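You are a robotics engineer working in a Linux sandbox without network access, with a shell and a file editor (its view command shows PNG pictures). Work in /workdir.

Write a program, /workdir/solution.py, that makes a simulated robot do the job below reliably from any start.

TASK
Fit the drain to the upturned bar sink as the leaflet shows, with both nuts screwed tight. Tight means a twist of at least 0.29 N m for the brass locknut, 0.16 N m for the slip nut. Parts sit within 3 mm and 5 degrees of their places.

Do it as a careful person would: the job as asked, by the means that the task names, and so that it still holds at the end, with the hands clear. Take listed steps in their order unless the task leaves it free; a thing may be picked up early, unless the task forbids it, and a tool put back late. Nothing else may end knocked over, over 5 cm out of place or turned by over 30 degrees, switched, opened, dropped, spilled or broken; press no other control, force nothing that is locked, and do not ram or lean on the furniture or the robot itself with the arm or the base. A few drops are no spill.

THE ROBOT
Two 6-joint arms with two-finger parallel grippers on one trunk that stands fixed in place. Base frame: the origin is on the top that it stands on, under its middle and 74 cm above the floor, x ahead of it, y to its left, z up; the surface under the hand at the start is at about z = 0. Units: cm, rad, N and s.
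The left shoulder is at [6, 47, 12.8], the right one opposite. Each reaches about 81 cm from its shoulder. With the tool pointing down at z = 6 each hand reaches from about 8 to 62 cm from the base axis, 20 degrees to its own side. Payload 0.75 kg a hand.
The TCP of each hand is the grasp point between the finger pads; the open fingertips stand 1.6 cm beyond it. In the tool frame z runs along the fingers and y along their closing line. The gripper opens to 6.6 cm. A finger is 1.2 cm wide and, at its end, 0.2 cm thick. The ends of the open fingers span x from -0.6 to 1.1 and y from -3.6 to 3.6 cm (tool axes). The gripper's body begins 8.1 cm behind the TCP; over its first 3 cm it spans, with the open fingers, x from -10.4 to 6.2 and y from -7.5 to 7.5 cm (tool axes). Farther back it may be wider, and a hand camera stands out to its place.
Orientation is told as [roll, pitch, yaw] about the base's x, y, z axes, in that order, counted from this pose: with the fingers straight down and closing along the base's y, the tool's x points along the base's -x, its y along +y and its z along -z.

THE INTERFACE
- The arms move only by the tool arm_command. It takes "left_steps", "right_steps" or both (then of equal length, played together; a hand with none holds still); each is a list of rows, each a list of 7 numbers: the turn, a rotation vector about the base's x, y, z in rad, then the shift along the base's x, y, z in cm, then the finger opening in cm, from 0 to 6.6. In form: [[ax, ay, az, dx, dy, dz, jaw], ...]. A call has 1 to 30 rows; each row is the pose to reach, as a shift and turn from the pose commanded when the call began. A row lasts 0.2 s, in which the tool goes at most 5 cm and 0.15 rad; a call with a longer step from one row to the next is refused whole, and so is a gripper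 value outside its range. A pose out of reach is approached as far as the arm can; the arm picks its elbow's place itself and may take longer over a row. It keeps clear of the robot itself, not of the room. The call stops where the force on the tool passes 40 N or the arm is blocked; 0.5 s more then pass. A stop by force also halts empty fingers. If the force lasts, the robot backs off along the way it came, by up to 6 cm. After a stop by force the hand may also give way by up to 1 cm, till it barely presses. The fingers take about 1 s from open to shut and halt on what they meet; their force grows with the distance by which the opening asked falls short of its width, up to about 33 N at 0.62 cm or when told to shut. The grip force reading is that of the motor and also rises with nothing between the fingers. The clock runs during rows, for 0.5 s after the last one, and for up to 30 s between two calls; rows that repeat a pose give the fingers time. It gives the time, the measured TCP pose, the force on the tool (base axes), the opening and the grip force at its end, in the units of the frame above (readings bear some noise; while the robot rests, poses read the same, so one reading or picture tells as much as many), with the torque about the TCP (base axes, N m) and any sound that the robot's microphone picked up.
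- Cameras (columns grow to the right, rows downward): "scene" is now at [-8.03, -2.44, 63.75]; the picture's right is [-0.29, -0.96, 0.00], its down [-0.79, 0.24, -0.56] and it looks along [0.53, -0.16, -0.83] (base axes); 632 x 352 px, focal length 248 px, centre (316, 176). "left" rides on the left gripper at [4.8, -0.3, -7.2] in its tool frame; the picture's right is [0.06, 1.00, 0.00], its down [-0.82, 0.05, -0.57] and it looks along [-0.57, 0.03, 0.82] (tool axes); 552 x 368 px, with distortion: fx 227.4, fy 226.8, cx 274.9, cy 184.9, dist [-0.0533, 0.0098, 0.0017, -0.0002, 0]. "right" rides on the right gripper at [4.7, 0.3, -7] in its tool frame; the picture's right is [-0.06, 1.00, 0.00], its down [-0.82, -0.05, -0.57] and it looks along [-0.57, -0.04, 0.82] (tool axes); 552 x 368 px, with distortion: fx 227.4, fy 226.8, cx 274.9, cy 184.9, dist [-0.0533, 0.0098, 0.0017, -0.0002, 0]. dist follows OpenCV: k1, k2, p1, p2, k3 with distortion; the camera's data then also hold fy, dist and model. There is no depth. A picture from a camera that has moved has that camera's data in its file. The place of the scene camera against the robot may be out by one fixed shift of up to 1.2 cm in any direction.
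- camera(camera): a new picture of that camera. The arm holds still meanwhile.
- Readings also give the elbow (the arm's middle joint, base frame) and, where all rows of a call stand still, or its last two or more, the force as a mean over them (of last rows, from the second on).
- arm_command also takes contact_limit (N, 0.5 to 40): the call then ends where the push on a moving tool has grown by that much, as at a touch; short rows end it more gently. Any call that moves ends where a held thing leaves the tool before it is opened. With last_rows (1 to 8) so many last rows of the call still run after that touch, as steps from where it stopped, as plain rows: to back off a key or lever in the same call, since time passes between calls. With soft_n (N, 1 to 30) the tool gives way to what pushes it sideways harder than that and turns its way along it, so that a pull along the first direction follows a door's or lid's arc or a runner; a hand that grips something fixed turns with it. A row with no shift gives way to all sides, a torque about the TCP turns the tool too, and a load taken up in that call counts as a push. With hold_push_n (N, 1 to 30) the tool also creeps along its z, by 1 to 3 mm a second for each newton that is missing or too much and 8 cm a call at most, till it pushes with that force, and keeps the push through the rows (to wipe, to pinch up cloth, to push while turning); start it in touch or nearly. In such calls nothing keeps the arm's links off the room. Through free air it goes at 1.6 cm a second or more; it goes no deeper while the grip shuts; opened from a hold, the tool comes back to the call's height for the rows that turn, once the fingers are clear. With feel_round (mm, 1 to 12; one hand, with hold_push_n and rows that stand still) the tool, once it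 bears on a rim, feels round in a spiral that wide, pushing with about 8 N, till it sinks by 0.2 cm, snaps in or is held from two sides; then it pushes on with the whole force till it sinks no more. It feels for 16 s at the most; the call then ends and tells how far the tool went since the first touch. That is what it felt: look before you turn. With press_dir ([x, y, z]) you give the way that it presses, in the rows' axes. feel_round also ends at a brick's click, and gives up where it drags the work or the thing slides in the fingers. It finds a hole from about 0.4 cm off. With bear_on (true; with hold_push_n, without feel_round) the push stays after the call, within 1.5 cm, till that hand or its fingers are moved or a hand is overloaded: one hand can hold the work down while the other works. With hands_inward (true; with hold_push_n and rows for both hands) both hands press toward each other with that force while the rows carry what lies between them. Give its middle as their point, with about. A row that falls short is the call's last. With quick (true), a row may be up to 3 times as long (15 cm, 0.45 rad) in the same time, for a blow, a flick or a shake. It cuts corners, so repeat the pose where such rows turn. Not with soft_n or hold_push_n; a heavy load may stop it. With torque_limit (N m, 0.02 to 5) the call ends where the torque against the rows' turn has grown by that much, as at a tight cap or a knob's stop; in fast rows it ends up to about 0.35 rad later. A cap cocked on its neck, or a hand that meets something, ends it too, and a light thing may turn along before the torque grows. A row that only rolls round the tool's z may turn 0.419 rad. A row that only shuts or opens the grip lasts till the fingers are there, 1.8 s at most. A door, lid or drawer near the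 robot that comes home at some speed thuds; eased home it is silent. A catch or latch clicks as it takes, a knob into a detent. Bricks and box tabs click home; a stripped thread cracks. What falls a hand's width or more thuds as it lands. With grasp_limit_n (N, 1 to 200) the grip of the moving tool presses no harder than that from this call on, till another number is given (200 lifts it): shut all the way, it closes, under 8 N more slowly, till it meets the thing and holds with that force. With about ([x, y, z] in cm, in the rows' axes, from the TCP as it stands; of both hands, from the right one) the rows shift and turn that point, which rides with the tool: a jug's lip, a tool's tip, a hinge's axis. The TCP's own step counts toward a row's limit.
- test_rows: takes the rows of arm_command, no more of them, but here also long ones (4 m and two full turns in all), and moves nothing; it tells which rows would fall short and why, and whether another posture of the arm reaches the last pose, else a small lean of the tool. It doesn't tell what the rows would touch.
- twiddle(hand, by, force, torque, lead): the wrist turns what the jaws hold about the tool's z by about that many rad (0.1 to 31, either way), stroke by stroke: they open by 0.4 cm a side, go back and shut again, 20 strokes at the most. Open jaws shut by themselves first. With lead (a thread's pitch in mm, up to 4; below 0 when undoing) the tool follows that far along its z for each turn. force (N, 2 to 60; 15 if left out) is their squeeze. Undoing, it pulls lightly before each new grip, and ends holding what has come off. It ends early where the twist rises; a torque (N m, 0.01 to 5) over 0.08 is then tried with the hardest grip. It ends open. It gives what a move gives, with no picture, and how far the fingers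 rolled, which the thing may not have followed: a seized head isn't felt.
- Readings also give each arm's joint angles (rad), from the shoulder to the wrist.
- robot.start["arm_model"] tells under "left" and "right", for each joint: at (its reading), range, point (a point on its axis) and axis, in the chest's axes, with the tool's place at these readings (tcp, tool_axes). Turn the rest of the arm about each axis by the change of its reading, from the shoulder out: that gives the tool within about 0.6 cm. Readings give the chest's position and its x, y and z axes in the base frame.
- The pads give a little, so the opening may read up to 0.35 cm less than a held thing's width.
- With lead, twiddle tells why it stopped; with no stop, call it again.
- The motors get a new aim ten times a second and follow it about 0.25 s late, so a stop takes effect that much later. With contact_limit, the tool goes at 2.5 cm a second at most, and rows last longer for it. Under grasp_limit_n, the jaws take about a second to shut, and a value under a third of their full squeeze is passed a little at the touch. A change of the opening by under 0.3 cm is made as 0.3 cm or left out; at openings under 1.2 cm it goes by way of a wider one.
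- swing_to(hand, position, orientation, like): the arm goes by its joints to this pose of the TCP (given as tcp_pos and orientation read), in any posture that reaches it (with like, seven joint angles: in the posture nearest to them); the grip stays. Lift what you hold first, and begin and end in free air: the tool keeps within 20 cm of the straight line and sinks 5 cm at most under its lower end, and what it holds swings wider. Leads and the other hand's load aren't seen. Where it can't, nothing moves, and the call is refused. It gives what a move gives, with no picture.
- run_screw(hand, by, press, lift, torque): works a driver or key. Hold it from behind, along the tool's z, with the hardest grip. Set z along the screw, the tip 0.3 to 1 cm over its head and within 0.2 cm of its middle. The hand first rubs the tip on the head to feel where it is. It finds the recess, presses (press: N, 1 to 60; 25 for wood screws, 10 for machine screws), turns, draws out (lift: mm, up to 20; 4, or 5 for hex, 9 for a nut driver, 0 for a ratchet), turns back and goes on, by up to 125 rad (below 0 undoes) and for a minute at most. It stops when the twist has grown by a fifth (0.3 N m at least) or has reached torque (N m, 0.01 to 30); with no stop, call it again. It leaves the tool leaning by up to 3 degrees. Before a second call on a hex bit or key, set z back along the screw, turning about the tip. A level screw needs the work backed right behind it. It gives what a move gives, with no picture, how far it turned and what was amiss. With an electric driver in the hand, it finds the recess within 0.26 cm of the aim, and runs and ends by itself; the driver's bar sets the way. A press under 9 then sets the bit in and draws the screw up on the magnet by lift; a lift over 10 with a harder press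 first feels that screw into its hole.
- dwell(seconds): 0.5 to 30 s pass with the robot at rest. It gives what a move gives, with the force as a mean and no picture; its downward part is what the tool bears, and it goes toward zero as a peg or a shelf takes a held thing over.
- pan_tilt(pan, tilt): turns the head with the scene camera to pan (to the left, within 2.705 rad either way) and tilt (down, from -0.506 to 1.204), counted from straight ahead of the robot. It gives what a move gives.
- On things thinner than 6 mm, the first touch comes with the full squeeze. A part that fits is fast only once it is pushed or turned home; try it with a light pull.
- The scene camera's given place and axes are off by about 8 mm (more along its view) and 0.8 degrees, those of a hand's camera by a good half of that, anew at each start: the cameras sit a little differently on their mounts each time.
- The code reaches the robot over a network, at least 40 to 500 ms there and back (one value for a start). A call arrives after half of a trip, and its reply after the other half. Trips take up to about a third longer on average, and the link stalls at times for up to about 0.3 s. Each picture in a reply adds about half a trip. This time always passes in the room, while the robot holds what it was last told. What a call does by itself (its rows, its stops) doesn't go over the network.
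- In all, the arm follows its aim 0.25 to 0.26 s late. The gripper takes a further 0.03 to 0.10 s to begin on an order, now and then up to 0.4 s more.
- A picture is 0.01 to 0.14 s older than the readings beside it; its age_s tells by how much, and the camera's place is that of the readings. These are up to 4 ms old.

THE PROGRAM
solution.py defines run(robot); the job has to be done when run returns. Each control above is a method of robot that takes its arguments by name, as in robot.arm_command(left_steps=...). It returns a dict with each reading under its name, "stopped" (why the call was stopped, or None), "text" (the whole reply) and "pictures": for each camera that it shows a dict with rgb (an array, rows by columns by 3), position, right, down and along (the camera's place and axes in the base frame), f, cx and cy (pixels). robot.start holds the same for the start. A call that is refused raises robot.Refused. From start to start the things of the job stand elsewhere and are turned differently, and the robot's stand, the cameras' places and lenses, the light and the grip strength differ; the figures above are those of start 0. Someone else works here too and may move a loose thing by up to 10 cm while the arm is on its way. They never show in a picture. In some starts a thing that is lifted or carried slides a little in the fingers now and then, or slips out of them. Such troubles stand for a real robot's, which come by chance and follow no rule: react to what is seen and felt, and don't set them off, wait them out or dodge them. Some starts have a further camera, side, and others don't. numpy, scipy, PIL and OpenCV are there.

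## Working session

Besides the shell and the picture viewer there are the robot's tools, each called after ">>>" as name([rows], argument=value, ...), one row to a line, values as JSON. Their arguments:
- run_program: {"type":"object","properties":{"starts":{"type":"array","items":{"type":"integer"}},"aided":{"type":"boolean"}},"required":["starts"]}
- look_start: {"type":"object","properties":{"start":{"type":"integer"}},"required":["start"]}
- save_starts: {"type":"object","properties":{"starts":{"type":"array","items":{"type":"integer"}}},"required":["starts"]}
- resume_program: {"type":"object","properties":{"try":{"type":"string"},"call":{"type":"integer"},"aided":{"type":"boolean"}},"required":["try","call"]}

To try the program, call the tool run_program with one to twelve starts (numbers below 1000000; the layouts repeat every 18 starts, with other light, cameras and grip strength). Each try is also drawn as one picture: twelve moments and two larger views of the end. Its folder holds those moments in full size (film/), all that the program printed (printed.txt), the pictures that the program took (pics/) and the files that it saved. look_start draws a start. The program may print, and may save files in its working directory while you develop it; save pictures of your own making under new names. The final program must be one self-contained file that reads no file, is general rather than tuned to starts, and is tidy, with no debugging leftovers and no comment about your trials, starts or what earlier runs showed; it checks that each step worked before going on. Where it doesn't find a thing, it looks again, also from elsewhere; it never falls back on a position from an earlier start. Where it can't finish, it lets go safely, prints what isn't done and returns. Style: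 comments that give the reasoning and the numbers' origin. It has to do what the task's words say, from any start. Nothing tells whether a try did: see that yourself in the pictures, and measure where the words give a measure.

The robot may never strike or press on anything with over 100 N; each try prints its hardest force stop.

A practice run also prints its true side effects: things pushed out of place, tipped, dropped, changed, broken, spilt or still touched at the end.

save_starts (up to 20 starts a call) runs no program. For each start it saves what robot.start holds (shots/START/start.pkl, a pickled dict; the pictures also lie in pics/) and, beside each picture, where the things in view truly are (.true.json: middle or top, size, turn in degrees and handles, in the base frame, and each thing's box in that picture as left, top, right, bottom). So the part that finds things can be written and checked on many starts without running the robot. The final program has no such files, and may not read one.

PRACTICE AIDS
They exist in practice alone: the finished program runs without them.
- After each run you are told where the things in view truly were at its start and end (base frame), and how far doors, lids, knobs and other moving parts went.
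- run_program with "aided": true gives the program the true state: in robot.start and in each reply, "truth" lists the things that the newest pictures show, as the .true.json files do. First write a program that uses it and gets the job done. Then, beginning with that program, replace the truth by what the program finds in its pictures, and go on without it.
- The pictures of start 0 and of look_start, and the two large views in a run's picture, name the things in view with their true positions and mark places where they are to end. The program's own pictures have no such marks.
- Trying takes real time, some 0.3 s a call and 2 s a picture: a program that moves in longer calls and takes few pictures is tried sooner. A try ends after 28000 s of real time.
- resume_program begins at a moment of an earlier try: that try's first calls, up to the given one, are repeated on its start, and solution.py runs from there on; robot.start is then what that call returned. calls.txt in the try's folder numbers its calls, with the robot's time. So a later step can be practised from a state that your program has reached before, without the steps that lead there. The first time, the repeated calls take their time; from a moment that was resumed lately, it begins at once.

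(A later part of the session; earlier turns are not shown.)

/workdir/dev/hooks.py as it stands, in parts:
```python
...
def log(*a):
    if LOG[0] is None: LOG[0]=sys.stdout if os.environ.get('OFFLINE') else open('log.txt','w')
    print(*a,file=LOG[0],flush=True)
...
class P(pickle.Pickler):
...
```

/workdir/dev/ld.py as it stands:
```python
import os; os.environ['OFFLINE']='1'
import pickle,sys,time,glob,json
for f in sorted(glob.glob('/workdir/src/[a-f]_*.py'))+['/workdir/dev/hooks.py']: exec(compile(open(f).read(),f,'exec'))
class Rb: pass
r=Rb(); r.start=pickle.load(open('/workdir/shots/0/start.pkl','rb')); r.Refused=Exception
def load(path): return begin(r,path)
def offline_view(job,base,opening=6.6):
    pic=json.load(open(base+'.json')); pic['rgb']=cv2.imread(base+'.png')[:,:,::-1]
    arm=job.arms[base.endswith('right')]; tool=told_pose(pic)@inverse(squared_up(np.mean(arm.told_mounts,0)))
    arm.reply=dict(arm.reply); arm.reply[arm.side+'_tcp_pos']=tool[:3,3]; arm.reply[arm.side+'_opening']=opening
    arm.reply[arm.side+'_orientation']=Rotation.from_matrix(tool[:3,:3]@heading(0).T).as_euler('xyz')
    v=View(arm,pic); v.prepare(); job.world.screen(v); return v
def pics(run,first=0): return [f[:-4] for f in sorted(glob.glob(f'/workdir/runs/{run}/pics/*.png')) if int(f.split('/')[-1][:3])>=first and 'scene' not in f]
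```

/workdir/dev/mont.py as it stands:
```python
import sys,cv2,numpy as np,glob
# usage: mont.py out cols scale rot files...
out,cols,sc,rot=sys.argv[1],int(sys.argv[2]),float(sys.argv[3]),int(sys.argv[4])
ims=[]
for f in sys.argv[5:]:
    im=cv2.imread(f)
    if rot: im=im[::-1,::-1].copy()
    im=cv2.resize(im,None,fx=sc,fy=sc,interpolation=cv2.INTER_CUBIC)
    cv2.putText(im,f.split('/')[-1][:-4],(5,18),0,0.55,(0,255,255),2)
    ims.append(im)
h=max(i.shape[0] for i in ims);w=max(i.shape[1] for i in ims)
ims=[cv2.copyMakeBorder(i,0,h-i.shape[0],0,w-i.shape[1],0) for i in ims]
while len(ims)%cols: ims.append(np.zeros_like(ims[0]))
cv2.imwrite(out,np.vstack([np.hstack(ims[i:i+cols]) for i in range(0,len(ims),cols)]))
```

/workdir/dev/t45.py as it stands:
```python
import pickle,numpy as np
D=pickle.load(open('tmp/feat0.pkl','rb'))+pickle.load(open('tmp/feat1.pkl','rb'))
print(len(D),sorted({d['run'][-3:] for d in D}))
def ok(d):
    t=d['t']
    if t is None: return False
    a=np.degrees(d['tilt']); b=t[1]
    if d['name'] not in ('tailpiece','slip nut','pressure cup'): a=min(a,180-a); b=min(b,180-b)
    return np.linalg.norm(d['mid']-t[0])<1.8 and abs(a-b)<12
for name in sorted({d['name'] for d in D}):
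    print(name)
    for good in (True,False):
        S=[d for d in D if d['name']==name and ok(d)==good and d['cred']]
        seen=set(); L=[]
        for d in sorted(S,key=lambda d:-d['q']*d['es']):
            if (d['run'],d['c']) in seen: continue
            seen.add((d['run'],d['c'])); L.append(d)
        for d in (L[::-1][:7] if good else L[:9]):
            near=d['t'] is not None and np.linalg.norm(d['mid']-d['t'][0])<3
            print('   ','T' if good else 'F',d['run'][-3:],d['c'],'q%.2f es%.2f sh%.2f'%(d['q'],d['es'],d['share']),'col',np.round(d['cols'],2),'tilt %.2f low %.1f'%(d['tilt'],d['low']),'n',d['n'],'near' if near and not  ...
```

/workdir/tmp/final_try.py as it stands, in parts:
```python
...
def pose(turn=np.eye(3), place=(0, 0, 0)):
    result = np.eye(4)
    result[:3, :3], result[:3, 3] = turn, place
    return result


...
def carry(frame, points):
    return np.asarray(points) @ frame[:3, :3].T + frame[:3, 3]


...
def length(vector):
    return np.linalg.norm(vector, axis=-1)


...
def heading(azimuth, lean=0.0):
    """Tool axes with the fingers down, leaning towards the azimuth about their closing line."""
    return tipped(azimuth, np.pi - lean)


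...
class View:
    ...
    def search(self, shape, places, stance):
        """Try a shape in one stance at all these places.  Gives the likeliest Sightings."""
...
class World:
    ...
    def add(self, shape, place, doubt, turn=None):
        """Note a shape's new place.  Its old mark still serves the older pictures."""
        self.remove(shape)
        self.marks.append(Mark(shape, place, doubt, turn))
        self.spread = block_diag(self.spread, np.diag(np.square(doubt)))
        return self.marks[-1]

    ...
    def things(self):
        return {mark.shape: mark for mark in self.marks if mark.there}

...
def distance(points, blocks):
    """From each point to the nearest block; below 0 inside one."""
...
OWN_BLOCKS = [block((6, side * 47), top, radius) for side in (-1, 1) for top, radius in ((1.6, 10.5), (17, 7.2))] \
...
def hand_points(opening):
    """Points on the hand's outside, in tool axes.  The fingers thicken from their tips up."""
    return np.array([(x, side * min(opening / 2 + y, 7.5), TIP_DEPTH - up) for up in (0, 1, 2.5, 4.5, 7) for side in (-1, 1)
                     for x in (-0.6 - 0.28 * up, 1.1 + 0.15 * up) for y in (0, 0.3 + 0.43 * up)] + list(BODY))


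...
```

```bash
cd /workdir; cat dev/t27.py dev/t29.py dev/t43.py dev/t39.py; nproc; free -g; du -sh runs; df -h . | tail -1; ls runs | tail -40
```

```text
# offline survey on recorded pictures
exec(open('/workdir/dev/ld.py').read())
N={'rubber gasket':GASKET,'friction ring':RING,'pressure cup':CUP,'brass locknut':LOCKNUT,'sealing washer':WASHER,'flanged tailpiece':TAILPIECE,'slip nut':SLIP_NUT}
def layout(s):
    T={}
    for f in glob.glob(f'/workdir/shots/{s%18}/pics/*.true.json'):
        for t in json.load(open(f))['things']:
            if t['name'] in N: T[N[t['name']]]=np.r_[t['centre'][:2],N[t['name']].rest]
    return T
def survey_job(run):
    s=int(run.split('start')[1])
    if os.path.exists(f'runs/{run}/ck_0.pkl'):
        job=load(run+'/ck_0.pkl'); old={sh:m.place for sh,m in job.world.things.items()}
        for a in job.arms: a.error[:18]=0; a.error[18:]=job.world.start[a][18:]; a.table_tone=(0.25,0.25,4.6)
        job.world.marks=[]; job.world.views=[]; job.fixtures=[]; job.world.adjust()
        views=[offline_view(job,b) for b in pics(run,1)[:20]]
    else:
        r.start=pickle.load(open(f'/workdir/shots/{s}/start.pkl','rb')); job=load(None); old={}
        views=[offline_view(job,b) for b in pics(run,1)[:20]]
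        job.world.seat_camera(views[:10]); job.world.seat_camera(views[10:])
    job.world.views=views
    old.update(layout(s))
    return job,views,old
if __name__=='__main__':
  for run in sys.argv[1:]:
    job,views,truth=survey_job(run); t0=time.time(); print(run)
    for sh in PARTS:
        found=[(v,s,(v.camera@s.frame)[:3,3]) for v in views for s in v.search(sh,spots(sh),pose(place=Z*sh.rest))]
        def score(p): return sum({v:s.merit**2 for v,s,at in sorted(found,key=lambda e:e[1].merit) if length((at-p)[:2])<5 and s.merit>0.07}.values())
        if sh not in truth: truth[sh]=max((at for _,_,at in found),key=score)
        others=sorted([(round(score(at),2),at.round(0).tolist(),round(float(s.merit),2)) for _,s,at in found if length((at-truth[sh])[:2])>8],reverse=True)[:1]
        print('   %-14s true %.2f'%(sh.name,score(truth[sh])),[(float(a),b,c) for a,b,c in others],[round(float(s.merit),2) for _,s,at in found if length((at-truth[sh])[:2])<5 and s.merit>0.07])
    print('   %.0f s'%(time.time()-t0))
__name__='m'
exec(open('/workdir/dev/t27.py').read())
for run in sys.argv[1:]:
    job,views,truth=survey_job(run); ev={}
    def note(*a):
        if a[0]=='gather': ev[a[1]]=a[2]
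    def vac(shape,place,f=job.vacant):
        return f(shape,place)
    job.make_out(views); T=job.world.things
    print(run,' '.join('%s %.2f/%d/%.1f'%(sh.name[-4:],ev.get(sh.name,0),sum(T[sh] in v.sightings for v in views),length(T[sh].place-truth.get(sh,T[sh].place))) if sh in T else sh.name+' MISSING' for sh in (STRAINER,)+PARTS),[round(f[2],2) for f in job.fixtures],flush=True)
import re,glob,numpy as np,pickle
from numpy import array
rows=[]
for f in sorted(glob.glob('/workdir/runs/02[34]_*/log.txt')):
    L=open(f).read().split('\n'); tr={}
    def truth_at(i,name):
        best=None
        for j,l in enumerate(L):
            m=re.match(r'      truth c(\d+) (.*) \[(.*)\] (\S+)',l)
            if m and name in m[2] and (j<=i or best is None): best=(np.array(m[3].split(','),float),float(m[4]))
        return best
    for i,l in enumerate(L):
        m=re.match(r'  \[c(\d+) \d+s\] spot (.*?) (\[.*)',l)
        if m: name=m[2]; sp=eval(m[3])
        m=re.match(r'  \[c(\d+) \d+s\] identify (.*)',l)
        if m:
            c=[e for e in eval(m[2]) if e and e[3]]; t=truth_at(i,name)
            b=max(c,key=lambda e:e[0]) if c else None
            rows.append((name,f.split('/')[-2],int(m[1]),sp[0][0] if sp else 0,b,t,sp))
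pickle.dump(rows,open('/workdir/tmp/ident.pkl','wb'))
for name in sorted({r[0] for r in rows}):
    T=[];F=[];M=[]
    for r in rows:
        if r[0]!=name: continue
        b,t=r[4],r[5]
        if b is None:
            if t is not None and r[6] and np.linalg.norm(r[6][0][1]-t[0])<2.5: M.append((r[1][-3:],r[2],r[3],t[1]))
        elif t is not None and np.linalg.norm(b[2]-t[0])<2: T.append((r[3],b[0],round(b[1],1)))
        else: F.append((r[3],b[0],round(b[1],1),r[1][-3:],r[2]))
    print(name,'\n  true',sorted(T),'\n  false',sorted(F),'\n  missed',M)
# plans for all parts at ck_0 of some runs
exec(open('/workdir/dev/ld.py').read())
import resource
for run in sys.argv[1:]:
    job=load(run+'/ck_0.pkl'); print(run)
    for task in TASKS:
        mark=job.world.things[task.shape]; t=time.time()
        arm,held,yaw,op=job.choose_grasp(task,mark)
        print('     ',task.shape.name,arm.side,'lean %.2f yaw %.2f'%(np.arctan2(*inverse(held)[::2, 2] * [1, -1]),yaw),op,'%.1fs'%(time.time()-t), 'deliver',job.planner(task).delivery(arm,held))
        job.world.add(task.shape,job.strainer+Z*task.rest,(1,1,1))
2
               total        used        free      shared  buff/cache   available
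Mem:               3           0           3           0           0           3
Swap:              0           0           0
3.3G	runs
/dev/vda        252G  4.9G   77G   6% /
021_start79
021_start82
021_start83
021_start85
021_start86
021_start88
022_start101
022_start103
022_start90
022_start91
022_start92
022_start93
022_start94
022_start95
022_start96
022_start97
022_start98
022_start99
023_start104
023_start105
023_start106
023_start107
023_start108
023_start109
023_start110
023_start111
023_start112
023_start113
024_start114
024_start115
024_start116
024_start117
024_start118
024_start119
024_start120
024_start121
024_start122
024_start123
024_start124
024_start125
```

```bash
cd /workdir; python3 dev/t45.py
```

```text
263 ['108', '112', '114', '115', '116', '117', '118', '119', '120', '121', '122', '123', '124']
friction ring
    T 117 228 q0.86 es0.86 sh1.00 col [1.   0.   0.   0.64] tilt 0.21 low 0.0 n 203 
    T 121 181 q0.93 es0.89 sh1.00 col [1.   0.   0.   0.72] tilt 0.08 low -0.0 n 204 
    T 115 178 q0.94 es0.91 sh0.88 col [1.   0.   0.   0.58] tilt 0.12 low 0.9 n 182 
    T 120 247 q0.97 es0.88 sh1.00 col [1.   0.   0.   0.74] tilt 0.04 low 1.6 n 201 
    T 116 249 q0.99 es0.91 sh1.00 col [1.   0.   0.   0.84] tilt 0.00 low 1.6 n 201 
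    F 114 85 q0.98 es0.86 sh0.98 col [0.   0.   0.   0.86] tilt 0.00 low 1.7 n 197 
locknut
    T 108 180 q0.76 es0.72 sh1.00 col [0.89 0.01 0.04 0.89] tilt 0.00 low -0.0 n 226 
    T 121 353 q0.77 es0.72 sh1.00 col [0.92 0.   0.04 0.91] tilt 0.00 low -0.0 n 230 
    T 119 113 q0.73 es0.78 sh1.00 col [0.94 0.   0.05 0.87] tilt 0.01 low -0.0 n 222 
    T 108 268 q0.80 es0.71 sh1.00 col [0.88 0.01 0.06 0.91] tilt 0.01 low -0.1 n 245 
    T 117 427 q0.78 es0.73 sh1.00 col [0.89 0.01 0.03 0.91] tilt 0.01 low -0.0 n 228 
    T 122 461 q0.73 es0.79 sh1.00 col [1.   0.   0.09 0.84] tilt 0.45 low -0.2 n 161 
    T 108 196 q0.79 es0.74 sh1.00 col [0.96 0.   0.04 0.89] tilt 0.01 low -0.0 n 217 
    F 115 219 q0.90 es0.89 sh1.00 col [0.74 0.   0.   1.  ] tilt 0.01 low -0.1 n 218 
    F 119 113 q0.66 es0.57 sh0.93 col [0.66 0.   0.7  0.  ] tilt 2.22 low -0.5 n 126 
pressure cup
    T 117 337 q0.86 es0.75 sh1.00 col [0.86 0.09 0.16 0.75] tilt 0.20 low -0.1 n 285 
    T 114 645 q0.93 es0.71 sh0.93 col [0.47 0.33 0.56 0.37] tilt 2.12 low -0.1 n 224 
    T 124 163 q0.92 es0.78 sh1.00 col [1.   0.   0.56 0.43] tilt 3.14 low 0.0 n 178 
    T 121 117 q0.89 es0.82 sh1.00 col [0.98 0.   0.06 0.89] tilt 0.01 low -0.1 n 289 
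    T 121 448 q0.90 es0.81 sh1.00 col [0.97 0.   0.13 0.87] tilt 0.01 low -0.1 n 286 
    T 120 403 q0.90 es0.82 sh1.00 col [0.74 0.06 0.22 0.75] tilt 0.19 low -0.0 n 252 
    T 124 224 q0.96 es0.79 sh1.00 col [0.91 0.   0.5  0.5 ] tilt 2.12 low 0.1 n 166 
    F 114 566 q0.76 es0.64 sh1.00 col [1.   0.   0.17 0.78] tilt 2.15 low -0.6 n 180 near
    F 124 192 q0.71 es0.61 sh1.00 col [1.   0.   0.35 0.65] tilt 2.81 low -0.0 n 185 near
rubber gasket
    T 116 317 q0.95 es0.76 sh1.00 col [0.99 0.02 0.02 0.61] tilt 0.25 low 0.7 n 200 
    T 117 190 q0.91 es0.81 sh1.00 col [0.87 0.19 0.   0.82] tilt 0.15 low -0.0 n 204 
    T 122 171 q0.97 es0.78 sh1.00 col [0.96 0.13 0.06 0.7 ] tilt 0.23 low -0.0 n 202 
    T 121 256 q0.95 es0.81 sh1.00 col [0.91 0.19 0.01 0.79] tilt 0.16 low -0.0 n 189 
    T 114 374 q0.90 es0.90 sh0.80 col [0.92 0.09 0.03 0.95] tilt 0.04 low -0.1 n 156 
    T 118 124 q0.95 es0.85 sh1.00 col [0.91 0.16 0.01 0.91] tilt 0.17 low -0.1 n 191 
    T 115 138 q0.95 es0.86 sh1.00 col [0.92 0.21 0.   0.83] tilt 0.15 low -0.0 n 206 
sealing washer
    T 121 311 q0.85 es0.82 sh1.00 col [0.48 0.   0.   0.47] tilt 0.01 low -0.0 n 100 
    T 115 343 q0.87 es0.82 sh1.00 col [0.95 0.   0.   0.49] tilt 0.01 low 0.0 n 85 
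    T 116 175 q0.84 es0.88 sh1.00 col [0.9  0.   0.02 0.7 ] tilt 0.02 low -0.1 n 152 
    T 114 247 q0.88 es0.89 sh1.00 col [0.99 0.   0.   0.73] tilt 0.01 low -0.1 n 137 
    T 123 120 q0.91 es0.87 sh1.00 col [1.   0.   0.06 0.56] tilt 0.01 low -0.1 n 149 
    F 114 231 q0.88 es0.70 sh1.00 col [0.  0.7 0.  1. ] tilt 1.22 low -0.2 n 58 
slip nut
    T 123 368 q0.68 es0.82 sh1.00 col [0.94 0.01 0.05 0.81] tilt 3.14 low 0.0 n 201 
    T 123 422 q0.69 es0.81 sh1.00 col [0.91 0.   0.08 0.8 ] tilt 3.14 low -0.0 n 214 
    T 117 478 q0.79 es0.85 sh1.00 col [0.97 0.   0.05 0.73] tilt 3.14 low 0.1 n 189 
    T 121 156 q0.92 es0.81 sh1.00 col [0.83 0.03 0.   0.99] tilt 0.01 low -0.1 n 135 
    T 119 85 q0.94 es0.83 sh1.00 col [1.   0.   0.   0.85] tilt 0.45 low 0.1 n 185 
    T 120 372 q0.90 es0.87 sh1.00 col [0.99 0.   0.   0.99] tilt 0.00 low 0.0 n 156 
    T 119 345 q0.94 es0.88 sh1.00 col [0.99 0.   0.   1.  ] tilt 0.01 low 0.0 n 167 
    F 118 298 q0.71 es0.77 sh1.00 col [0.85 0.13 0.49 0.4 ] tilt 0.28 low -0.6 n 102 near
    F 116 357 q0.89 es0.53 sh0.43 col [0.92 0.   0.   0.99] tilt 2.13 low 2.8 n 45 
    F 123 422 q0.67 es0.66 sh1.00 col [0.82 0.16 0.   1.  ] tilt 0.12 low -0.1 n 189 near
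    F 118 330 q0.68 es0.63 sh1.00 col [0.68 0.07 1.   0.  ] tilt 1.38 low 0.3 n 99 
    F 118 288 q0.65 es0.63 sh1.00 col [1.   0.   0.48 0.46] tilt 3.03 low 1.2 n 187 near
    F 118 312 q0.64 es0.56 sh0.84 col [0.86 0.   0.79 0.01] tilt 1.98 low -0.3 n 82 
tailpiece
    T 123 333 q0.78 es0.73 sh1.00 col [0.93 0.   0.82 0.  ] tilt 0.02 low 11.1 n 98 
    T 121 391 q0.75 es0.82 sh1.00 col [0.59 0.01 0.   0.95] tilt 0.00 low 0.0 n 89 
    T 124 112 q0.89 es0.75 sh1.00 col [0.64 0.04 0.24 0.22] tilt 1.54 low -0.2 n 129 
    T 119 380 q0.87 es0.78 sh1.00 col [0.86 0.01 0.   0.98] tilt 1.63 low 0.1 n 138 
    T 118 519 q0.85 es0.87 sh1.00 col [0.99 0.   0.04 0.95] tilt 0.00 low 0.1 n 103 
    T 119 165 q0.92 es0.89 sh1.00 col [0.53 0.14 0.19 0.57] tilt 1.59 low 0.2 n 119 
    T 116 418 q0.95 es0.89 sh1.00 col [0.58 0.11 0.21 0.57] tilt 1.55 low -0.0 n 120 
    F 115 99 q0.77 es0.72 sh0.33 col [0.82 0.   0.17 0.71] tilt 2.13 low 0.2 n 30 
    F 120 84 q0.67 es0.81 sh1.00 col [0.95 0.   0.14 0.6 ] tilt 3.10 low -0.2 n 127 near
    F 123 333 q0.74 es0.72 sh0.69 col [0.96 0.   0.56 0.  ] tilt 2.92 low 9.8 n 82 near
    F 115 81 q0.80 es0.65 sh0.59 col [0.46 0.   0.68 0.  ] tilt 1.55 low 12.1 n 63 
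    F 118 519 q0.62 es0.80 sh1.00 col [0.97 0.   0.06 0.66] tilt 3.13 low -0.4 n 140 near
    F 124 88 q0.72 es0.64 sh0.60 col [1. 0. 1. 0.] tilt 1.48 low 10.3 n 54 
    F 115 95 q0.76 es0.57 sh0.73 col [0.68 0.12 0.74 0.  ] tilt 1.67 low 10.4 n 90 
    F 115 105 q0.65 es0.60 sh0.68 col [0.35 0.   0.46 0.11] tilt 1.58 low 11.8 n 63 
    F 120 356 q0.63 es0.54 sh0.60 col [0.78 0.1  0.31 0.65] tilt 2.04 low 12.5 n 53 
```

```bash
cd /workdir; python3 - <<'E'
import json,glob,numpy as np
for s in range(18):
    T={}
    for f in glob.glob(f'shots/{s}/pics/*.true.json'):
        for t in json.load(open(f))['things']: T[t['name']]=t
    if s==0: print({k:{a:b for a,b in v.items() if a!='box'} for k,v in T.items() if 'leaf' in k or 'sink' in k}, list(T))
    k=[k for k in T if 'leaf' in k]; sk=[k for k in T if 'sink' in k or 'strainer' in k]
    S=np.array(T[sk[0]].get('centre',T[sk[0]].get('top')))
    L=T[k[0]] if k else None
    print(s,S[:2],L and (np.round(np.array(L['centre'])-S*[1,1,0],1),L['size'],L.get('turn'),L.get('yaw'),L.get('tilt')), 'parts',[np.round(np.array(t['centre'])-S,0)[:2].tolist() for n,t in T.items() if 'centre' in t and n not in k and t['centre'][0]-S[0]>4 and t['centre'][1]>S[1]])
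E
```

```text
{} ['rubber gasket', 'friction ring', 'pressure cup', 'sealing washer', 'flanged tailpiece', 'brass locknut', 'slip nut']Traceback (most recent call last):
  File "<stdin>", line 8, in <module>
IndexError: list index out of range
```

```bash
cd /workdir; grep -n -m1 -A32 "DROP locknut" runs/024_start115/log.txt | cut -c1-420
```

```text
154:  [c239 1249s] DROP locknut 13 from [15. -6. 23.] true ([7.0, 2.3, 2.9], 76) seen (array([6.6, 2.2, 2.9]), 76) sink [27. 10. 20.]
155-  [c239 1249s] CHECKPOINT d3
156-  [c239 1263s] detour? 9.265 13.106
157-  [c239 1263s] cost 9.265
158-  [c239 1263s] plan locknut [6.355 1.694 2.798] left 0.8 -0.873 6.6 1.332
159-  [c243 1299s] ends [(np.float64(0.9085714285714286), array([0.425, 0.868, 0.257]))]
160-  [c251 1314s] STOPPED arm_command None t: 755.6 | left_tcp_pos: [4.5, 4.99, 6.55] | left_orientation: [-0.925, 0.138, 0.365] | left_contact_force: [0.3, 1.9, 2.3] | left_wrist_torque: [0.02, -0.02, -0.04] | left_opening: 6.58 | left_grasp_force: 0.1 | left_joint angles: [1.782, 0.093, 0.0, 2.389, -2.072, 0.429, -2.133] | left_elbow: [4.19, 38.51, 42.11]
161-  [c251 1314s] miss [1. 1. 1.]
162-  [c252 1316s] MISHAP the fingers did not get down to the locknut
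163-  [c252 1328s] detour? 10.265 13.105
164-  [c252 1328s] cost 10.265
165-  [c252 1328s] plan locknut [6.355 1.694 2.798] left 0.8 -0.873 6.6 1.332
166-  [c256 1349s] aim left [  3.18   18.048 -46.762  10.183  14.224  -1.271] [ 5.641  9.993 -9.031  4.051  2.452  4.969] [-4.352 -3.896 -2.775 -2.741  0.166  6.237]
167-  [c259 1364s] ends [(np.float64(0.9058823529411765), array([0.439, 0.855, 0.277]))]
168-  [c262 1372s] STOPPED arm_command None t: 798.0 | left_tcp_pos: [5.06, 4.29, 5.69] | left_orientation: [-0.897, 0.115, 0.367] | left_contact_force: [1.0, 2.0, 1.2] | left_wrist_torque: [-0.03, -0.08, 0.01] | left_opening: 6.58 | left_grasp_force: 0.0 | left_joint angles: [1.756, 0.127, 0.0, 2.354, -2.04, 0.4, -2.192] | left_elbow: [4.19, 37.41, 41.8] | le
169-  [c262 1372s] miss [1. 1. 1.]
170-  [c263 1374s] MISHAP the fingers did not get down to the locknut
171-  [c263 1387s] detour? 11.021 13.105
172-  [c263 1387s] cost 11.021
173-  [c263 1387s] plan locknut [6.355 1.694 2.798] left -0.8 2.094 6.6 1.332
174-      truth c264 brass locknut [7.0, 2.2, 2.9] 73
175-  [c267 1409s] aim left [  5.305  12.768 -36.243   4.372   6.682  -5.119] [ 6.995 10.067 -8.269  0.955  2.798  6.51 ] [ 0.579 -0.418  0.468  1.256  0.174 -0.333]
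176-  [c270 1424s] ends [(np.float64(0.893491124260355), array([0.462, 0.837, 0.293]))]
177-  [c273 1433s] STOPPED arm_command None t: 840.8 | left_tcp_pos: [4.44, 3.58, 5.69] | left_orientation: [1.004, -0.021, -2.859] | left_contact_force: [0.1, 3.0, 0.2] | left_wrist_torque: [-0.04, -0.04, 0.02] | left_opening: 6.58 | left_grasp_force: 0.1 | left_joint angles: [1.791, 0.176, 0.0, 2.374, -2.246, 0.534, 1.052] | left_elbow: [3.6, 36.21, 41.32]
178-  [c273 1433s] miss [1. 1. 1.]
179-  [c274 1434s] STOPPED arm_command None t: 841.8 | left_tcp_pos: [4.47, 3.57, 5.7] | left_orientation: [1.003, -0.023, -2.856] | left_contact_force: [0.6, 2.7, 0.7] | left_wrist_torque: [-0.06, -0.01, 0.01] | left_opening: 6.58 | left_grasp_force: 0.1 | left_joint angles: [1.791, 0.176, 0.0, 2.372, -2.241, 0.534, 1.049] | left_elbow: [3.6, 36.21, 41.32] | 
180-  [c274 1434s] MISHAP the fingers did not get down to the locknut
181-  [c274 1440s] detour? 11.266 13.582
182-  [c274 1440s] cost 11.266
183-  [c274 1440s] plan locknut [6.355 1.694 2.798] left 0.8 -0.873 6.6 1.332
184-  [c275 1445s] STOPPED arm_command None t: 847.3 | left_tcp_pos: [4.45, 3.48, 5.74] | left_orientation: [1.003, -0.023, -2.856] | left_contact_force: [-0.4, 1.0, 0.3] | left_wrist_torque: [0.01, 0.02, 0.05] | left_opening: 6.58 | left_grasp_force: 0.0 | left_joint angles: [1.789, 0.176, 0.0, 2.37, -2.241, 0.532, 1.049] | left_elbow: [3.6, 36.1, 41.3] | lef
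185-  [c276 1448s] STOPPED arm_command None t: 848.7 | left_tcp_pos: [4.45, 3.48, 5.74] | left_orientation: [1.003, -0.023, -2.856] | left_contact_force: [-0.3, 1.5, 0.7] | left_wrist_torque: [0.0, 0.01, 0.03] | left_opening: 6.58 | left_grasp_force: 0.0 | left_joint angles: [1.789, 0.176, 0.0, 2.37, -2.241, 0.532, 1.049] | left_elbow: [3.6, 36.1, 41.3] | left
186-  [c276 1448s] MISHAP the left arm was stopped on its way
```

View /workdir/start0/pics/000_scene.png

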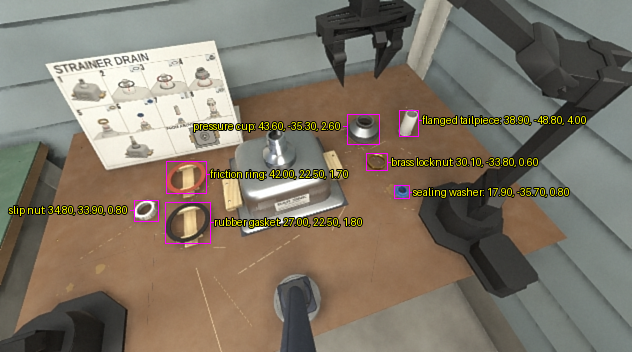

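```bash
cd /workdir; ls runs/024_start115 | grep -v dbg_ | head -30; grep -rhi "leaflet\|sheet\|card" runs/024_*/log.txt | head -20; grep -il "leaflet" runs/024_start115/* runs/024_start115/pics/*.json 2>/dev/null | head; sed -n '251p;273,277p' runs/024_start115/calls.txt | cut -c1-600
```

```text
calls.txt
ck_0.pkl
ck_d1.pkl
ck_d2.pkl
ck_d3.pkl
ck_d4.pkl
ck_d5.pkl
ck_d6.pkl
ck_d7.pkl
film
film.png
log.txt
pics
printed.txt
solution.py
      truth c241 drain leaflet [57.4, 26.8, 13.3] 0
      truth c353 drain leaflet [55.4, 35.0, 13.3] 0
      truth c305 drain leaflet [64.1, 26.1, 13.3] 0
      truth c342 drain leaflet [64.9, 26.0, 13.3] 0
      truth c91 drain leaflet [65.9, 35.8, 13.3] 0
      truth c201 drain leaflet [57.3, 18.1, 13.3] 0
      truth c512 drain leaflet [58.7, 18.0, 13.3] 0
      truth c517 drain leaflet [58.1, 17.0, 13.3] 0
      truth c520 drain leaflet [58.9, 17.1, 13.3] 0
      truth c528 drain leaflet [60.0, 16.7, 14.1] 6
      truth c529 drain leaflet [58.7, 16.8, 13.3] 0
      truth c532 drain leaflet [62.3, 15.7, 14.1] 6
      truth c534 drain leaflet [60.9, 15.7, 13.3] 0
      truth c535 drain leaflet [62.8, 15.7, 14.4] 8
      truth c537 drain leaflet [60.9, 15.7, 13.3] 0
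      truth c539 drain leaflet [62.9, 15.7, 14.4] 9
      truth c540 drain leaflet [60.9, 15.7, 13.3] 0
runs/024_start115/ck_0.pkl
runs/024_start115/ck_d1.pkl
runs/024_start115/ck_d2.pkl
runs/024_start115/ck_d3.pkl
runs/024_start115/ck_d4.pkl
runs/024_start115/ck_d5.pkl
runs/024_start115/ck_d6.pkl
runs/024_start115/ck_d7.pkl
runs/024_start115/log.txt
runs/024_start115/solution.py
251 755.6 s arm_command
273 840.8 s arm_command
274 841.8 s arm_command
275 847.3 s arm_command
276 848.7 s arm_command
277 854.3 s arm_command
```

```bash
cd /workdir; python3 - <<'E'
import pickle
s=pickle.load(open('shots/0/start.pkl','rb')); print(s.keys())
E
ls shots/0/pics; cat shots/0/pics/000_scene.true.json | head -c 1500
```

```text
dict_keys(['stopped', 'text', 't', 'left_tcp_pos', 'left_orientation', 'left_contact_force', 'left_wrist_torque', 'left_opening', 'left_grasp_force', 'left_joint angles', 'left_elbow', 'right_tcp_pos', 'right_orientation', 'right_contact_force', 'right_wrist_torque', 'right_opening', 'right_grasp_force', 'right_joint angles', 'right_elbow', 'chest position', 'chest axes', 'head pan, tilt', 'pictures', 'arm_model'])
000_left.json
000_left.png
000_left.true.json
000_right.json
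000_right.png
000_right.true.json
000_scene.json
000_scene.png
000_scene.true.json
{"time_s": 0.0, "things": [{"name": "rubber gasket", "centre": [27.0, 22.5, 1.8], "size": [11.2, 11.2, 0.4], "yaw": -90.0, "tilt": 0, "foot_top_z": [1.6, 2.0], "box": [165, 202, 210, 243]}, {"name": "friction ring", "centre": [42.0, 22.5, 1.7], "size": [11.2, 11.2, 0.2], "yaw": -90.0, "tilt": 0, "foot_top_z": [1.6, 1.8], "box": [166, 161, 206, 193]}, {"name": "pressure cup", "centre": [43.6, -35.3, 2.6], "size": [11.0, 11.0, 5.2], "yaw": -83.0, "tilt": 0, "foot_top_z": [0.0, 5.2], "box": [347, 114, 379, 144]}, {"name": "sealing washer", "centre": [17.9, -35.7, 0.8], "size": [4.1, 4.1, 1.6], "yaw": 71.0, "tilt": 0, "foot_top_z": [0.0, 1.7], "box": [394, 185, 409, 198]}, {"name": "flanged tailpiece", "centre": [38.9, -48.8, 4.0], "size": [4.1, 4.1, 8.0], "yaw": 68.0, "tilt": 0, "foot_top_z": [0.0, 8.0], "box": [399, 110, 418, 136]}, {"name": "brass locknut", "centre": [30.1, -33.8, 0.6], "size": [6.1, 5.9, 1.1], "yaw": -110.0, "tilt": 0, "foot_top_z": [0.0, 1.1], "box": [366, 153, 387, 170]}, {"name": "slip nut", "centre": [34.8, 33.9, 0.8], "size": [5.6, 5.6, 1.6], "yaw": -61.0, "tilt": 0, "foot_top_z": [0.0, 1.6], "box": [134, 200, 158, 221]}]}
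```

```bash
cd /workdir; cat > dev/t46.py <<'E'
exec(open('/workdir/dev/ld.py').read())
for d in sorted(glob.glob('runs/02[234]_*')):
    try: job=load(d[5:]+'/ck_0.pkl')
    except Exception as e: print(d,'no',repr(e)[:50]); continue
    T={}
    for a in job.arms:
        for t in (a.reply.get('truth') or []): T[t['name']]=t
    for t in getattr(job.robot,'truth',{}).values(): T[t['name']]=t
    L=T.get('drain leaflet')
    S=job.strainer
    print(d[-12:],int(d.split('start')[1])%18,S.round(1),L and ((np.array(L['centre'])-S*[1,1,0]).round(1),L['size'],L['yaw'],L['tilt']),[ (m.place-S)[:2].round(0).tolist() for m in job.world.things.values() if m.place[0]-S[0]>4 and m.place[1]>S[1]])
E
python3 dev/t46.py; sed -n 186,215p runs/024_start115/log.txt | cut -c1-250; sed -n '/out of reach/p' runs/024_start115/printed.txt | head
```

```text
022_start101 11 [32.8 -4.9 20. ] (array([28.8, 33.7, 13.3]), [42.0, 19.3, 26.5], -86.0, 0) [[9.0, 27.0], [11.0, 46.0]]
022_start103 13 [22.4  5.  20. ] (array([27.7, 26.8, 13.3]), [42.0, 19.3, 26.5], -91.0, 0) [[9.0, 28.0]]
/022_start90 0 [32.3 -4.8 20. ] (array([29.6, 29.7, 13.3]), [42.0, 19.3, 26.5], -93.0, 0) [[9.0, 28.0]]
/022_start91 1 [22.5  0.  19.9] (array([27.8, 24.1, 13.3]), [42.0, 19.3, 26.5], -94.0, 0) [[10.0, 28.0]]
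/022_start92 2 [22.3  0.1 19.9] (array([28.5, 22.8, 13.3]), [42.0, 19.3, 26.5], -91.0, 0) [[9.0, 28.0]]
/022_start93 3 [31.7 10.1 20. ] (array([28.8, 25.8, 13.3]), [42.0, 19.3, 26.5], -86.0, 0) [[9.0, 28.0]]
/022_start94 4 [27.3  5.1 19.9] (array([28.6, 34.6, 13.3]), [42.0, 19.3, 26.5], -90.0, 0) [[9.0, 28.0]]
/022_start95 5 [27.2 -5.  20. ] (array([28.1, 35.1, 13.3]), [42.0, 19.3, 26.5], -92.0, 0) [[9.0, 28.0]]
/022_start96 6 [28.  -0.5 20. ] (array([27.8, 28.4, 13.3]), [42.0, 19.3, 26.5], -86.0, 0) [[6.0, 41.0], [10.0, 27.0]]
/022_start97 7 [27.2  9.6 20. ] (array([27.3, 25.3, 13.3]), [42.0, 19.3, 26.5], -89.0, 0) [[10.0, 27.0], [9.0, 49.0]]
/022_start98 8 [27.5  0.3 19.9] (array([29.8, 20.4, 13.3]), [42.0, 19.3, 26.5], -90.0, 0) [[9.0, 28.0], [6.0, 49.0]]
/022_start99 9 [27.4 -0.1 20. ] (array([29.7, 23.9, 13.3]), [42.0, 19.3, 26.5], -88.0, 0) [[10.0, 28.0]]
023_start104 14 [27.   0.1 20. ] (array([27.9, 33.6, 13.3]), [42.0, 19.3, 26.5], -88.0, 0) [[9.0, 28.0]]
023_start105 15 [32.9  4.8 20. ] (array([26.4, 16.4, 13.3]), [42.0, 19.3, 26.5], -91.0, 0) [[10.0, 28.0]]
023_start106 16 [32.1  0.1 20. ] (array([28.5, 35.4, 13.3]), [42.0, 19.3, 26.5], -93.0, 0) [[10.0, 27.0]]
023_start107 17 [27.  -4.9 20. ] (array([28.7, 23.2, 13.3]), [42.0, 19.3, 26.5], -90.0, 0) [[9.0, 28.0]]
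023_start108 0 [32.2 -4.8 20. ] (array([29.7, 29.7, 13.3]), [42.0, 19.3, 26.5], -93.0, 0) [[9.0, 28.0]]
023_start109 1 [22.5  0.1 19.9] (array([27.8, 24. , 13.3]), [42.0, 19.3, 26.5], -94.0, 0) [[10.0, 28.0]]
023_start110 2 [22.3  0.  19.9] (array([28.5, 22.9, 13.3]), [42.0, 19.3, 26.5], -91.0, 0) [[9.0, 28.0]]
023_start111 3 [31.7 10.1 20. ] (array([28.8, 25.8, 13.3]), [42.0, 19.3, 26.5], -86.0, 0) [[9.0, 28.0]]
023_start112 4 [27.2  5.1 20. ] (array([28.7, 34.6, 13.3]), [42.0, 19.3, 26.5], -90.0, 0) [[9.0, 28.0]]
023_start113 5 [27.3 -4.9 19.9] (array([28. , 35. , 13.3]), [42.0, 19.3, 26.5], -92.0, 0) [[9.0, 27.0]]
024_start114 6 [27.9 -0.4 19.9] (array([27.9, 28.3, 13.3]), [42.0, 19.3, 26.5], -86.0, 0) [[6.0, 41.0], [10.0, 27.0]]
024_start115 7 [27.2  9.7 20. ] (array([27.3, 25.2, 13.3]), [42.0, 19.3, 26.5], -89.0, 0) [[10.0, 27.0], [9.0, 48.0]]
024_start116 8 [27.4  0.3 20. ] (array([29.9, 20.4, 13.3]), [42.0, 19.3, 26.5], -90.0, 0) [[9.0, 28.0], [6.0, 49.0]]
024_start117 9 [27.5 -0.1 20. ] (array([29.6, 23.9, 13.3]), [42.0, 19.3, 26.5], -88.0, 0) [[10.0, 28.0]]
024_start118 10 [32.3  0.1 20. ] (array([28.5, 26.1, 13.3]), [42.0, 19.3, 26.5], -94.0, 0) [[9.0, 28.0], [7.0, 41.0]]
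024_start119 11 [32.8 -4.9 20. ] (array([28.8, 33.7, 13.3]), [42.0, 19.3, 26.5], -86.0, 0) [[9.0, 27.0], [11.0, 46.0]]
024_start120 12 [27.7 -5.4 20. ] (array([29. , 27.8, 13.3]), [42.0, 19.3, 26.5], -91.0, 0) [[10.0, 27.0], [6.0, 47.0]]
024_start121 13 [22.4  5.1 19.9] (array([27.7, 26.7, 13.3]), [42.0, 19.3, 26.5], -91.0, 0) [[9.0, 28.0]]
024_start122 14 [27.  0. 20.] (array([27.9, 33.7, 13.3]), [42.0, 19.3, 26.5], -88.0, 0) [[9.0, 28.0]]
024_start123 15 [33.   4.7 20. ] (array([26.3, 16.5, 13.3]), [42.0, 19.3, 26.5], -91.0, 0) [[10.0, 27.0]]
024_start124 16 [32.2  0.1 20. ] (array([28.4, 35.4, 13.3]), [42.0, 19.3, 26.5], -93.0, 0) [[10.0, 27.0]]
024_start125 17 [27.  -4.9 20. ] (array([28.7, 23.2, 13.3]), [42.0, 19.3, 26.5], -90.0, 0) [[9.0, 28.0]]
  [c276 1448s] MISHAP the left arm was stopped on its way
  [c276 1453s] detour? 12.021 13.582
  [c276 1453s] cost 12.021
  [c276 1453s] plan locknut [6.355 1.694 2.798] left -0.8 2.094 6.6 1.332
  [c277 1458s] STOPPED arm_command None t: 854.3 | left_tcp_pos: [4.47, 3.45, 5.73] | left_orientation: [1.005, -0.022, -2.856] | left_contact_force: [0.5, 1.7, 1.3] | left_wrist_torque: [0.03, 0.02, 0.02] | left_opening: 6.58 | left_grasp_force: 0.0
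  [c278 1461s] STOPPED arm_command None t: 855.6 | left_tcp_pos: [4.47, 3.44, 5.73] | left_orientation: [1.005, -0.022, -2.856] | left_contact_force: [0.0, 0.7, 1.7] | left_wrist_torque: [0.0, -0.02, 0.03] | left_opening: 6.58 | left_grasp_force: 0.1
  [c278 1461s] MISHAP the left arm was stopped on its way
  [c278 1465s] detour? 12.266 13.582
  [c278 1465s] cost 12.266
  [c278 1465s] plan locknut [6.355 1.694 2.798] left 0.8 -0.873 6.6 1.332
  [c279 1471s] STOPPED arm_command None t: 859.9 | left_tcp_pos: [4.48, 3.43, 5.72] | left_orientation: [1.005, -0.022, -2.856] | left_contact_force: [-0.5, 0.1, 1.8] | left_wrist_torque: [0.01, 0.02, 0.0] | left_opening: 6.58 | left_grasp_force: 0.0
  [c280 1474s] STOPPED arm_command None t: 861.2 | left_tcp_pos: [4.48, 3.43, 5.72] | left_orientation: [1.005, -0.022, -2.856] | left_contact_force: [0.1, 0.9, 0.1] | left_wrist_torque: [0.0, 0.01, 0.05] | left_opening: 6.58 | left_grasp_force: 0.1 
  [c280 1474s] MISHAP the left arm was stopped on its way
  [c280 1483s] detour? 13.021 13.582
  [c280 1483s] cost 13.021
  [c280 1483s] plan locknut [6.355 1.694 2.798] left -0.8 2.094 6.6 1.332
  [c281 1487s] STOPPED arm_command None t: 865.7 | left_tcp_pos: [4.49, 3.41, 5.7] | left_orientation: [1.004, -0.023, -2.855] | left_contact_force: [0.3, 0.4, 0.1] | left_wrist_torque: [0.0, 0.05, 0.0] | left_opening: 6.58 | left_grasp_force: 0.0 | 
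  [c282 1489s] STOPPED arm_command None t: 866.9 | left_tcp_pos: [4.5, 3.41, 5.69] | left_orientation: [1.004, -0.023, -2.855] | left_contact_force: [-0.1, 0.1, 0.4] | left_wrist_torque: [0.03, -0.01, 0.07] | left_opening: 6.58 | left_grasp_force: 0.
  [c282 1489s] MISHAP the left arm was stopped on its way
  [c282 1500s] detour? 13.266 13.582
  [c282 1500s] cost 13.266
  [c282 1500s] plan locknut [6.355 1.694 2.798] left 0.8 -0.873 6.6 1.332
  [c283 1505s] STOPPED arm_command None t: 871.5 | left_tcp_pos: [4.5, 3.4, 5.68] | left_orientation: [1.004, -0.023, -2.855] | left_contact_force: [-0.1, 0.8, 0.4] | left_wrist_torque: [-0.02, 0.0, 0.0] | left_opening: 6.58 | left_grasp_force: 0.1 |
  [c284 1507s] STOPPED arm_command None t: 872.8 | left_tcp_pos: [4.51, 3.4, 5.68] | left_orientation: [1.004, -0.023, -2.855] | left_contact_force: [-0.7, 0.4, 0.1] | left_wrist_torque: [-0.02, 0.0, -0.01] | left_opening: 6.58 | left_grasp_force: 0.
  [c284 1507s] MISHAP the left arm was stopped on its way
  [c284 1515s] detour? 14.021 13.582
  [c284 1515s] cost 14.021
  [c284 1515s] plan locknut [6.355 1.694 2.798] left -0.8 2.094 6.6 1.332
  [c285 1520s] STOPPED arm_command None t: 877.3 | left_tcp_pos: [4.51, 3.4, 5.67] | left_orientation: [1.004, -0.021, -2.855] | left_contact_force: [0.3, 0.6, -0.5] | left_wrist_torque: [-0.02, 0.04, -0.01] | left_opening: 6.58 | left_grasp_force: 0
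  [c286 1522s] STOPPED arm_command None t: 878.6 | left_tcp_pos: [4.52, 3.4, 5.66] | left_orientation: [1.004, -0.021, -2.855] | left_contact_force: [0.1, 0.3, 1.5] | left_wrist_torque: [0.05, 0.01, -0.01] | left_opening: 6.58 | left_grasp_force: 0.1
```

```bash
cd /workdir; for s in 114 115 118 125; do echo == $s; grep -B5 -A2 -m2 "leaflet" runs/024_start$s/log.txt | cut -c1-230; done; grep -l leaflet runs/02[123]*/log.txt
```

```text
== 114
  [c235 864s] spot sealing washer [(0.15, array([ 44.3, -18.6,   3.3]), 0.75), (0.1, array([ 44.1, -16.1,   2.4]), 0.81), (0.1, array([ 44.1, -17.4,   2.8]), 0.81), (0.08, array([ 37.5, -14.3,   1.6]), 0.76)]
  [c237 876s] spot sealing washer [(0.16, array([ 45. , -16.6,   3.3]), 0.81), (0.15, array([ 45. , -15.9,   3.2]), 0.83), (0.13, array([ 45.1, -15.2,   3.2]), 0.85), (0.12, array([ 46. , -18.2,   3.2]), 0.84)]
  [c237 885s] identify [None, None, None]
  [c237 885s] MISHAP the sealing washer is not where it was
  [c239 900s] spot sealing washer [(0.17, array([58. ,  3.6,  3.1]), 0.76), (0.17, array([ 45.3, -14.9,   3.6]), 0.79), (0.17, array([42.8, 27.6,  1. ]), 0.84), (0.16, array([ 44.6, -17.7,   4. ]), 0.87)]
      truth c241 drain leaflet [57.4, 26.8, 13.3] 0
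  [c242 916s] spot sealing washer [(0.02, array([60.9,  3.2,  2.4]), 0.74), (0.02, array([53.7,  5.4,  2. ]), 0.74), (0.01, array([54.1,  5.5,  1.7]), 0.72), (0.01, array([54.1,  5. ,  0.7]), 0.81)]
  [c242 919s] identify [None, None, None]
== 115
  [c343 1790s] identify [(0.85, 0.01, array([42.3, 16.5,  1. ]), True), (0.88, 0.02, array([42.3, 16.5,  1. ]), True), (0.86, 0.0, array([42.3, 16.4,  1. ]), True)]
  [c343 1790s] DROP sealing washer 5 from [42.  7. 20.] true ([42.6, 16.8, 0.8], 180) seen (array([42.3, 16.4,  0.8]), 0) sink [27. 10. 20.]
  [c343 1790s] CHECKPOINT d4
  [c343 1792s] cost 3.58
  [c343 1792s] plan sealing washer [42.338 16.419  0.001] left 0.3 -3.142 5.5 0.0
      truth c353 drain leaflet [55.4, 35.0, 13.3] 0
  [c356 1829s] grip sealing washer [-0.011  0.037 -0.078] [ 0.16   0.257 -0.004] 3.91 7.1
      truth c357 sealing washer [42.5, 17.2, 4.8] 179
== 118
  [c304 1137s] identify [None, None, (0.66, 1.53, array([56.3, 27.1,  2.2]), True), None, None]
  [c304 1137s] MISHAP the slip nut is not where it was
  [c304 1138s] cost 0.483
  [c304 1138s] plan slip nut [56.423 27.923  2.182] left 1.2 -0.0 6.6 1.534
      truth c305 slip nut [50.9, 27.3, 0.8] 0
      truth c305 drain leaflet [64.1, 26.1, 13.3] 0
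  [c306 1159s] ends [(np.float64(0.6538461538461539), array([ 0.101, -0.987, -0.122])), None]
  [c306 1159s] MISHAP the slip nut does not lie as it seemed to
--
  [c330 1277s] identify [(0.67, 1.77, array([58.5,  4.8,  1.6]), np.False_), (0.76, 1.73, array([57.6,  4.9,  3.3]), np.False_), (0.74, 1.77, array([56.8,  3.9,  2.6]), True), (0.7, 1.38, array([57.9,  5.1,  1.7]), np.False_), (0.
  [c330 1281s] detour? 5.641 4.088
  [c330 1281s] cost 5.641
  [c330 1281s] plan slip nut [56.944  4.773  2.566] left 1.3 0.524 6.6 1.377
  [c332 1292s] ends [(np.float64(0.6947368421052632), array([-0.275, -0.95 ,  0.147])), (np.float64(0.6979166666666666), array([ 0.274,  0.95 , -0.147]))]
      truth c342 drain leaflet [64.9, 26.0, 13.3] 0
  [c342 1305s] grip slip nut [0.013 0.074 0.327] [-0.243  0.368 -1.037] 0.0 23.1
  [c344 1309s] MISHAP the fingers missed the slip nut
== 125
  [c197 745s] stopover 0.97 [34.   32.    0.05] 0.0 0.596
      truth c198 slip nut [34.8, 31.6, 7.6] 2
      truth c199 slip nut [34.8, 31.6, 6.5] 1
  [c200 762s] held [-0.021 -0.007 -0.012  0.003  0.002] 0.952
      truth c201 slip nut [34.6, 31.7, 1.1] 1
      truth c201 drain leaflet [57.3, 18.1, 13.3] 0
  [c206 791s] cost 1.404
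  [c206 791s] plan rubber gasket [21.403 22.621  1.578] left 0.2 0.175 2.6 0.0
--
  [c509 2176s] spot locknut [(0.15, array([51.1, 39.4,  2.1]), 1.64), (0.08, array([40.3, 24.9,  4.1]), 1.61), (0.04, array([56.4, 11.8,  4.2]), 1.6), (0.04, array([57.6,  9.2,  2.2]), 1.53)]
  [c511 2182s] spot locknut [(0.34, array([53.6, 39.1,  1.8]), 1.58), (0.02, array([52. , 38.7,  1.8]), 1.56), (0.01, array([55.5, 38.5,  2.8]), 1.56), (0.01, array([49.9, 37.2,  1.4]), 1.58)]
  [c511 2184s] identify [(0.84, 1.57, array([54. , 39.1,  2.5]), True), (0.85, 1.56, array([53.5, 39.2,  1.5]), np.False_), (0.87, 1.58, array([55.9, 39. ,  4.4]), np.False_)]
  [c511 2185s] cost 0.59
  [c511 2185s] plan locknut [54.066 39.633  2.472] left 1.2 0.175 6.6 1.569
      truth c512 drain leaflet [58.7, 18.0, 13.3] 0
  [c513 2195s] ends [(np.float64(0.8383838383838383), array([ 0.128, -0.983, -0.129]))]
  [c513 2195s] MISHAP the locknut does not lie as it seemed to
runs/022_start98/log.txt
```

```bash
cd /workdir; cat > dev/t47.py <<'E'
exec(open('/workdir/dev/ld.py').read())
import re
for f in sorted(glob.glob('runs/0[12]*/log.txt')):
    seen=set()
    for l in open(f):
        if 'STOPPED arm_command None' in l:
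            m=re.search(r'(left|right)_tcp_pos: (\[.*?\]) \| \w+: (\[.*?\])',l); p=np.array(eval(m[2])); 
            T=pose(Rotation.from_euler('xyz',eval(m[3])).as_matrix()@heading(0),p)
            k=tuple(p.round(0))
            if k in seen or length(p[:2])>25: continue
            seen.add(k); P=carry(T,hand_points(6.6)); r=length(P[:,:2]-[-1,0]); i=r.argmin()
            print(f[5:18],l[2:9],m[1],p,'nearest',P[i].round(1),hand_points(6.6)[i].round(1),r[i].round(1),'foot',distance(P,OWN_BLOCKS[-2:-1]).min().round(1))
E
python3 dev/t47.py; grep -c "STOPPED arm_command None" runs/02*/log.txt | grep -v ":0"; python3 - <<'E'
import pickle
s=pickle.load(open('/workdir/shots/0/start.pkl','rb')); print(s['arm_model'].keys())
E
```

```text
021_start85/l [c361 1 left [22.33  7.19 31.83] nearest [14.   6.8 42.3] [  0.    7.5 -11.1] 16.5 foot 31.0
021_start85/l [c365 1 left [22.23  7.   32.55] nearest [13.9  6.8 43. ] [  0.    7.5 -11.1] 16.4 foot 31.6
021_start85/l [c369 1 left [22.23  6.88 33.62] nearest [13.8  7.  44. ] [  0.    7.5 -11.1] 16.3 foot 32.5
021_start85/l [c373 1 left [22.15  6.65 34.59] nearest [13.7  7.  44.9] [  0.    7.5 -11.1] 16.2 foot 33.4
021_start85/l [c374 1 left [22.26  6.47 34.76] nearest [13.7  6.9 45.1] [  0.    7.5 -11.1] 16.3 foot 33.5
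021_start85/l [c377 1 left [22.42  6.37 37.66] nearest [13.8  6.8 47.9] [  0.    7.5 -11.1] 16.3 foot 36.2
024_start115/ [c251 1 left [4.5  4.99 6.55] nearest [4.5 2.3 9. ] [ 1.2 -3.3  0.6] 6.0 foot 1.0
024_start115/ [c262 1 left [5.06 4.29 5.69] nearest [-1.9  5.6 12.3] [ 6.8 -2.3 -6.6] 5.7 foot 0.8
024_start115/ [c273 1 left [4.44 3.58 5.69] nearest [ 2.9  2.6 11.9] [-1.9  5.5 -2.9] 4.7 foot 0.5
024_start115/ [c275 1 left [4.45 3.48 5.74] nearest [ 3.   2.5 12. ] [-1.9  5.5 -2.9] 4.7 foot 0.4
024_start115/ [c284 1 left [4.51 3.4  5.68] nearest [ 3.   2.4 11.9] [-1.9  5.5 -2.9] 4.7 foot 0.4
024_start115/ [c310 1 left [4.59 3.54 5.42] nearest [ 3.1  2.5 11.7] [-1.9  5.5 -2.9] 4.8 foot 0.6
runs/021_start73/log.txt:1
runs/021_start77/log.txt:1
runs/021_start85/log.txt:15
runs/022_start103/log.txt:2
runs/022_start90/log.txt:4
runs/022_start92/log.txt:1
runs/022_start98/log.txt:4
runs/022_start99/log.txt:1
runs/024_start115/log.txt:47
runs/024_start122/log.txt:1
dict_keys(['left', 'right'])
```

```bash
cd /workdir; python3 dev/mont.py tmp/m.png 2 0.6 0 runs/024_start115/dbg_243.jpg runs/024_start115/dbg_270.jpg runs/024_start115/dbg_239.jpg runs/024_start115/dbg_259.jpg
```

```text
(no output)
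```

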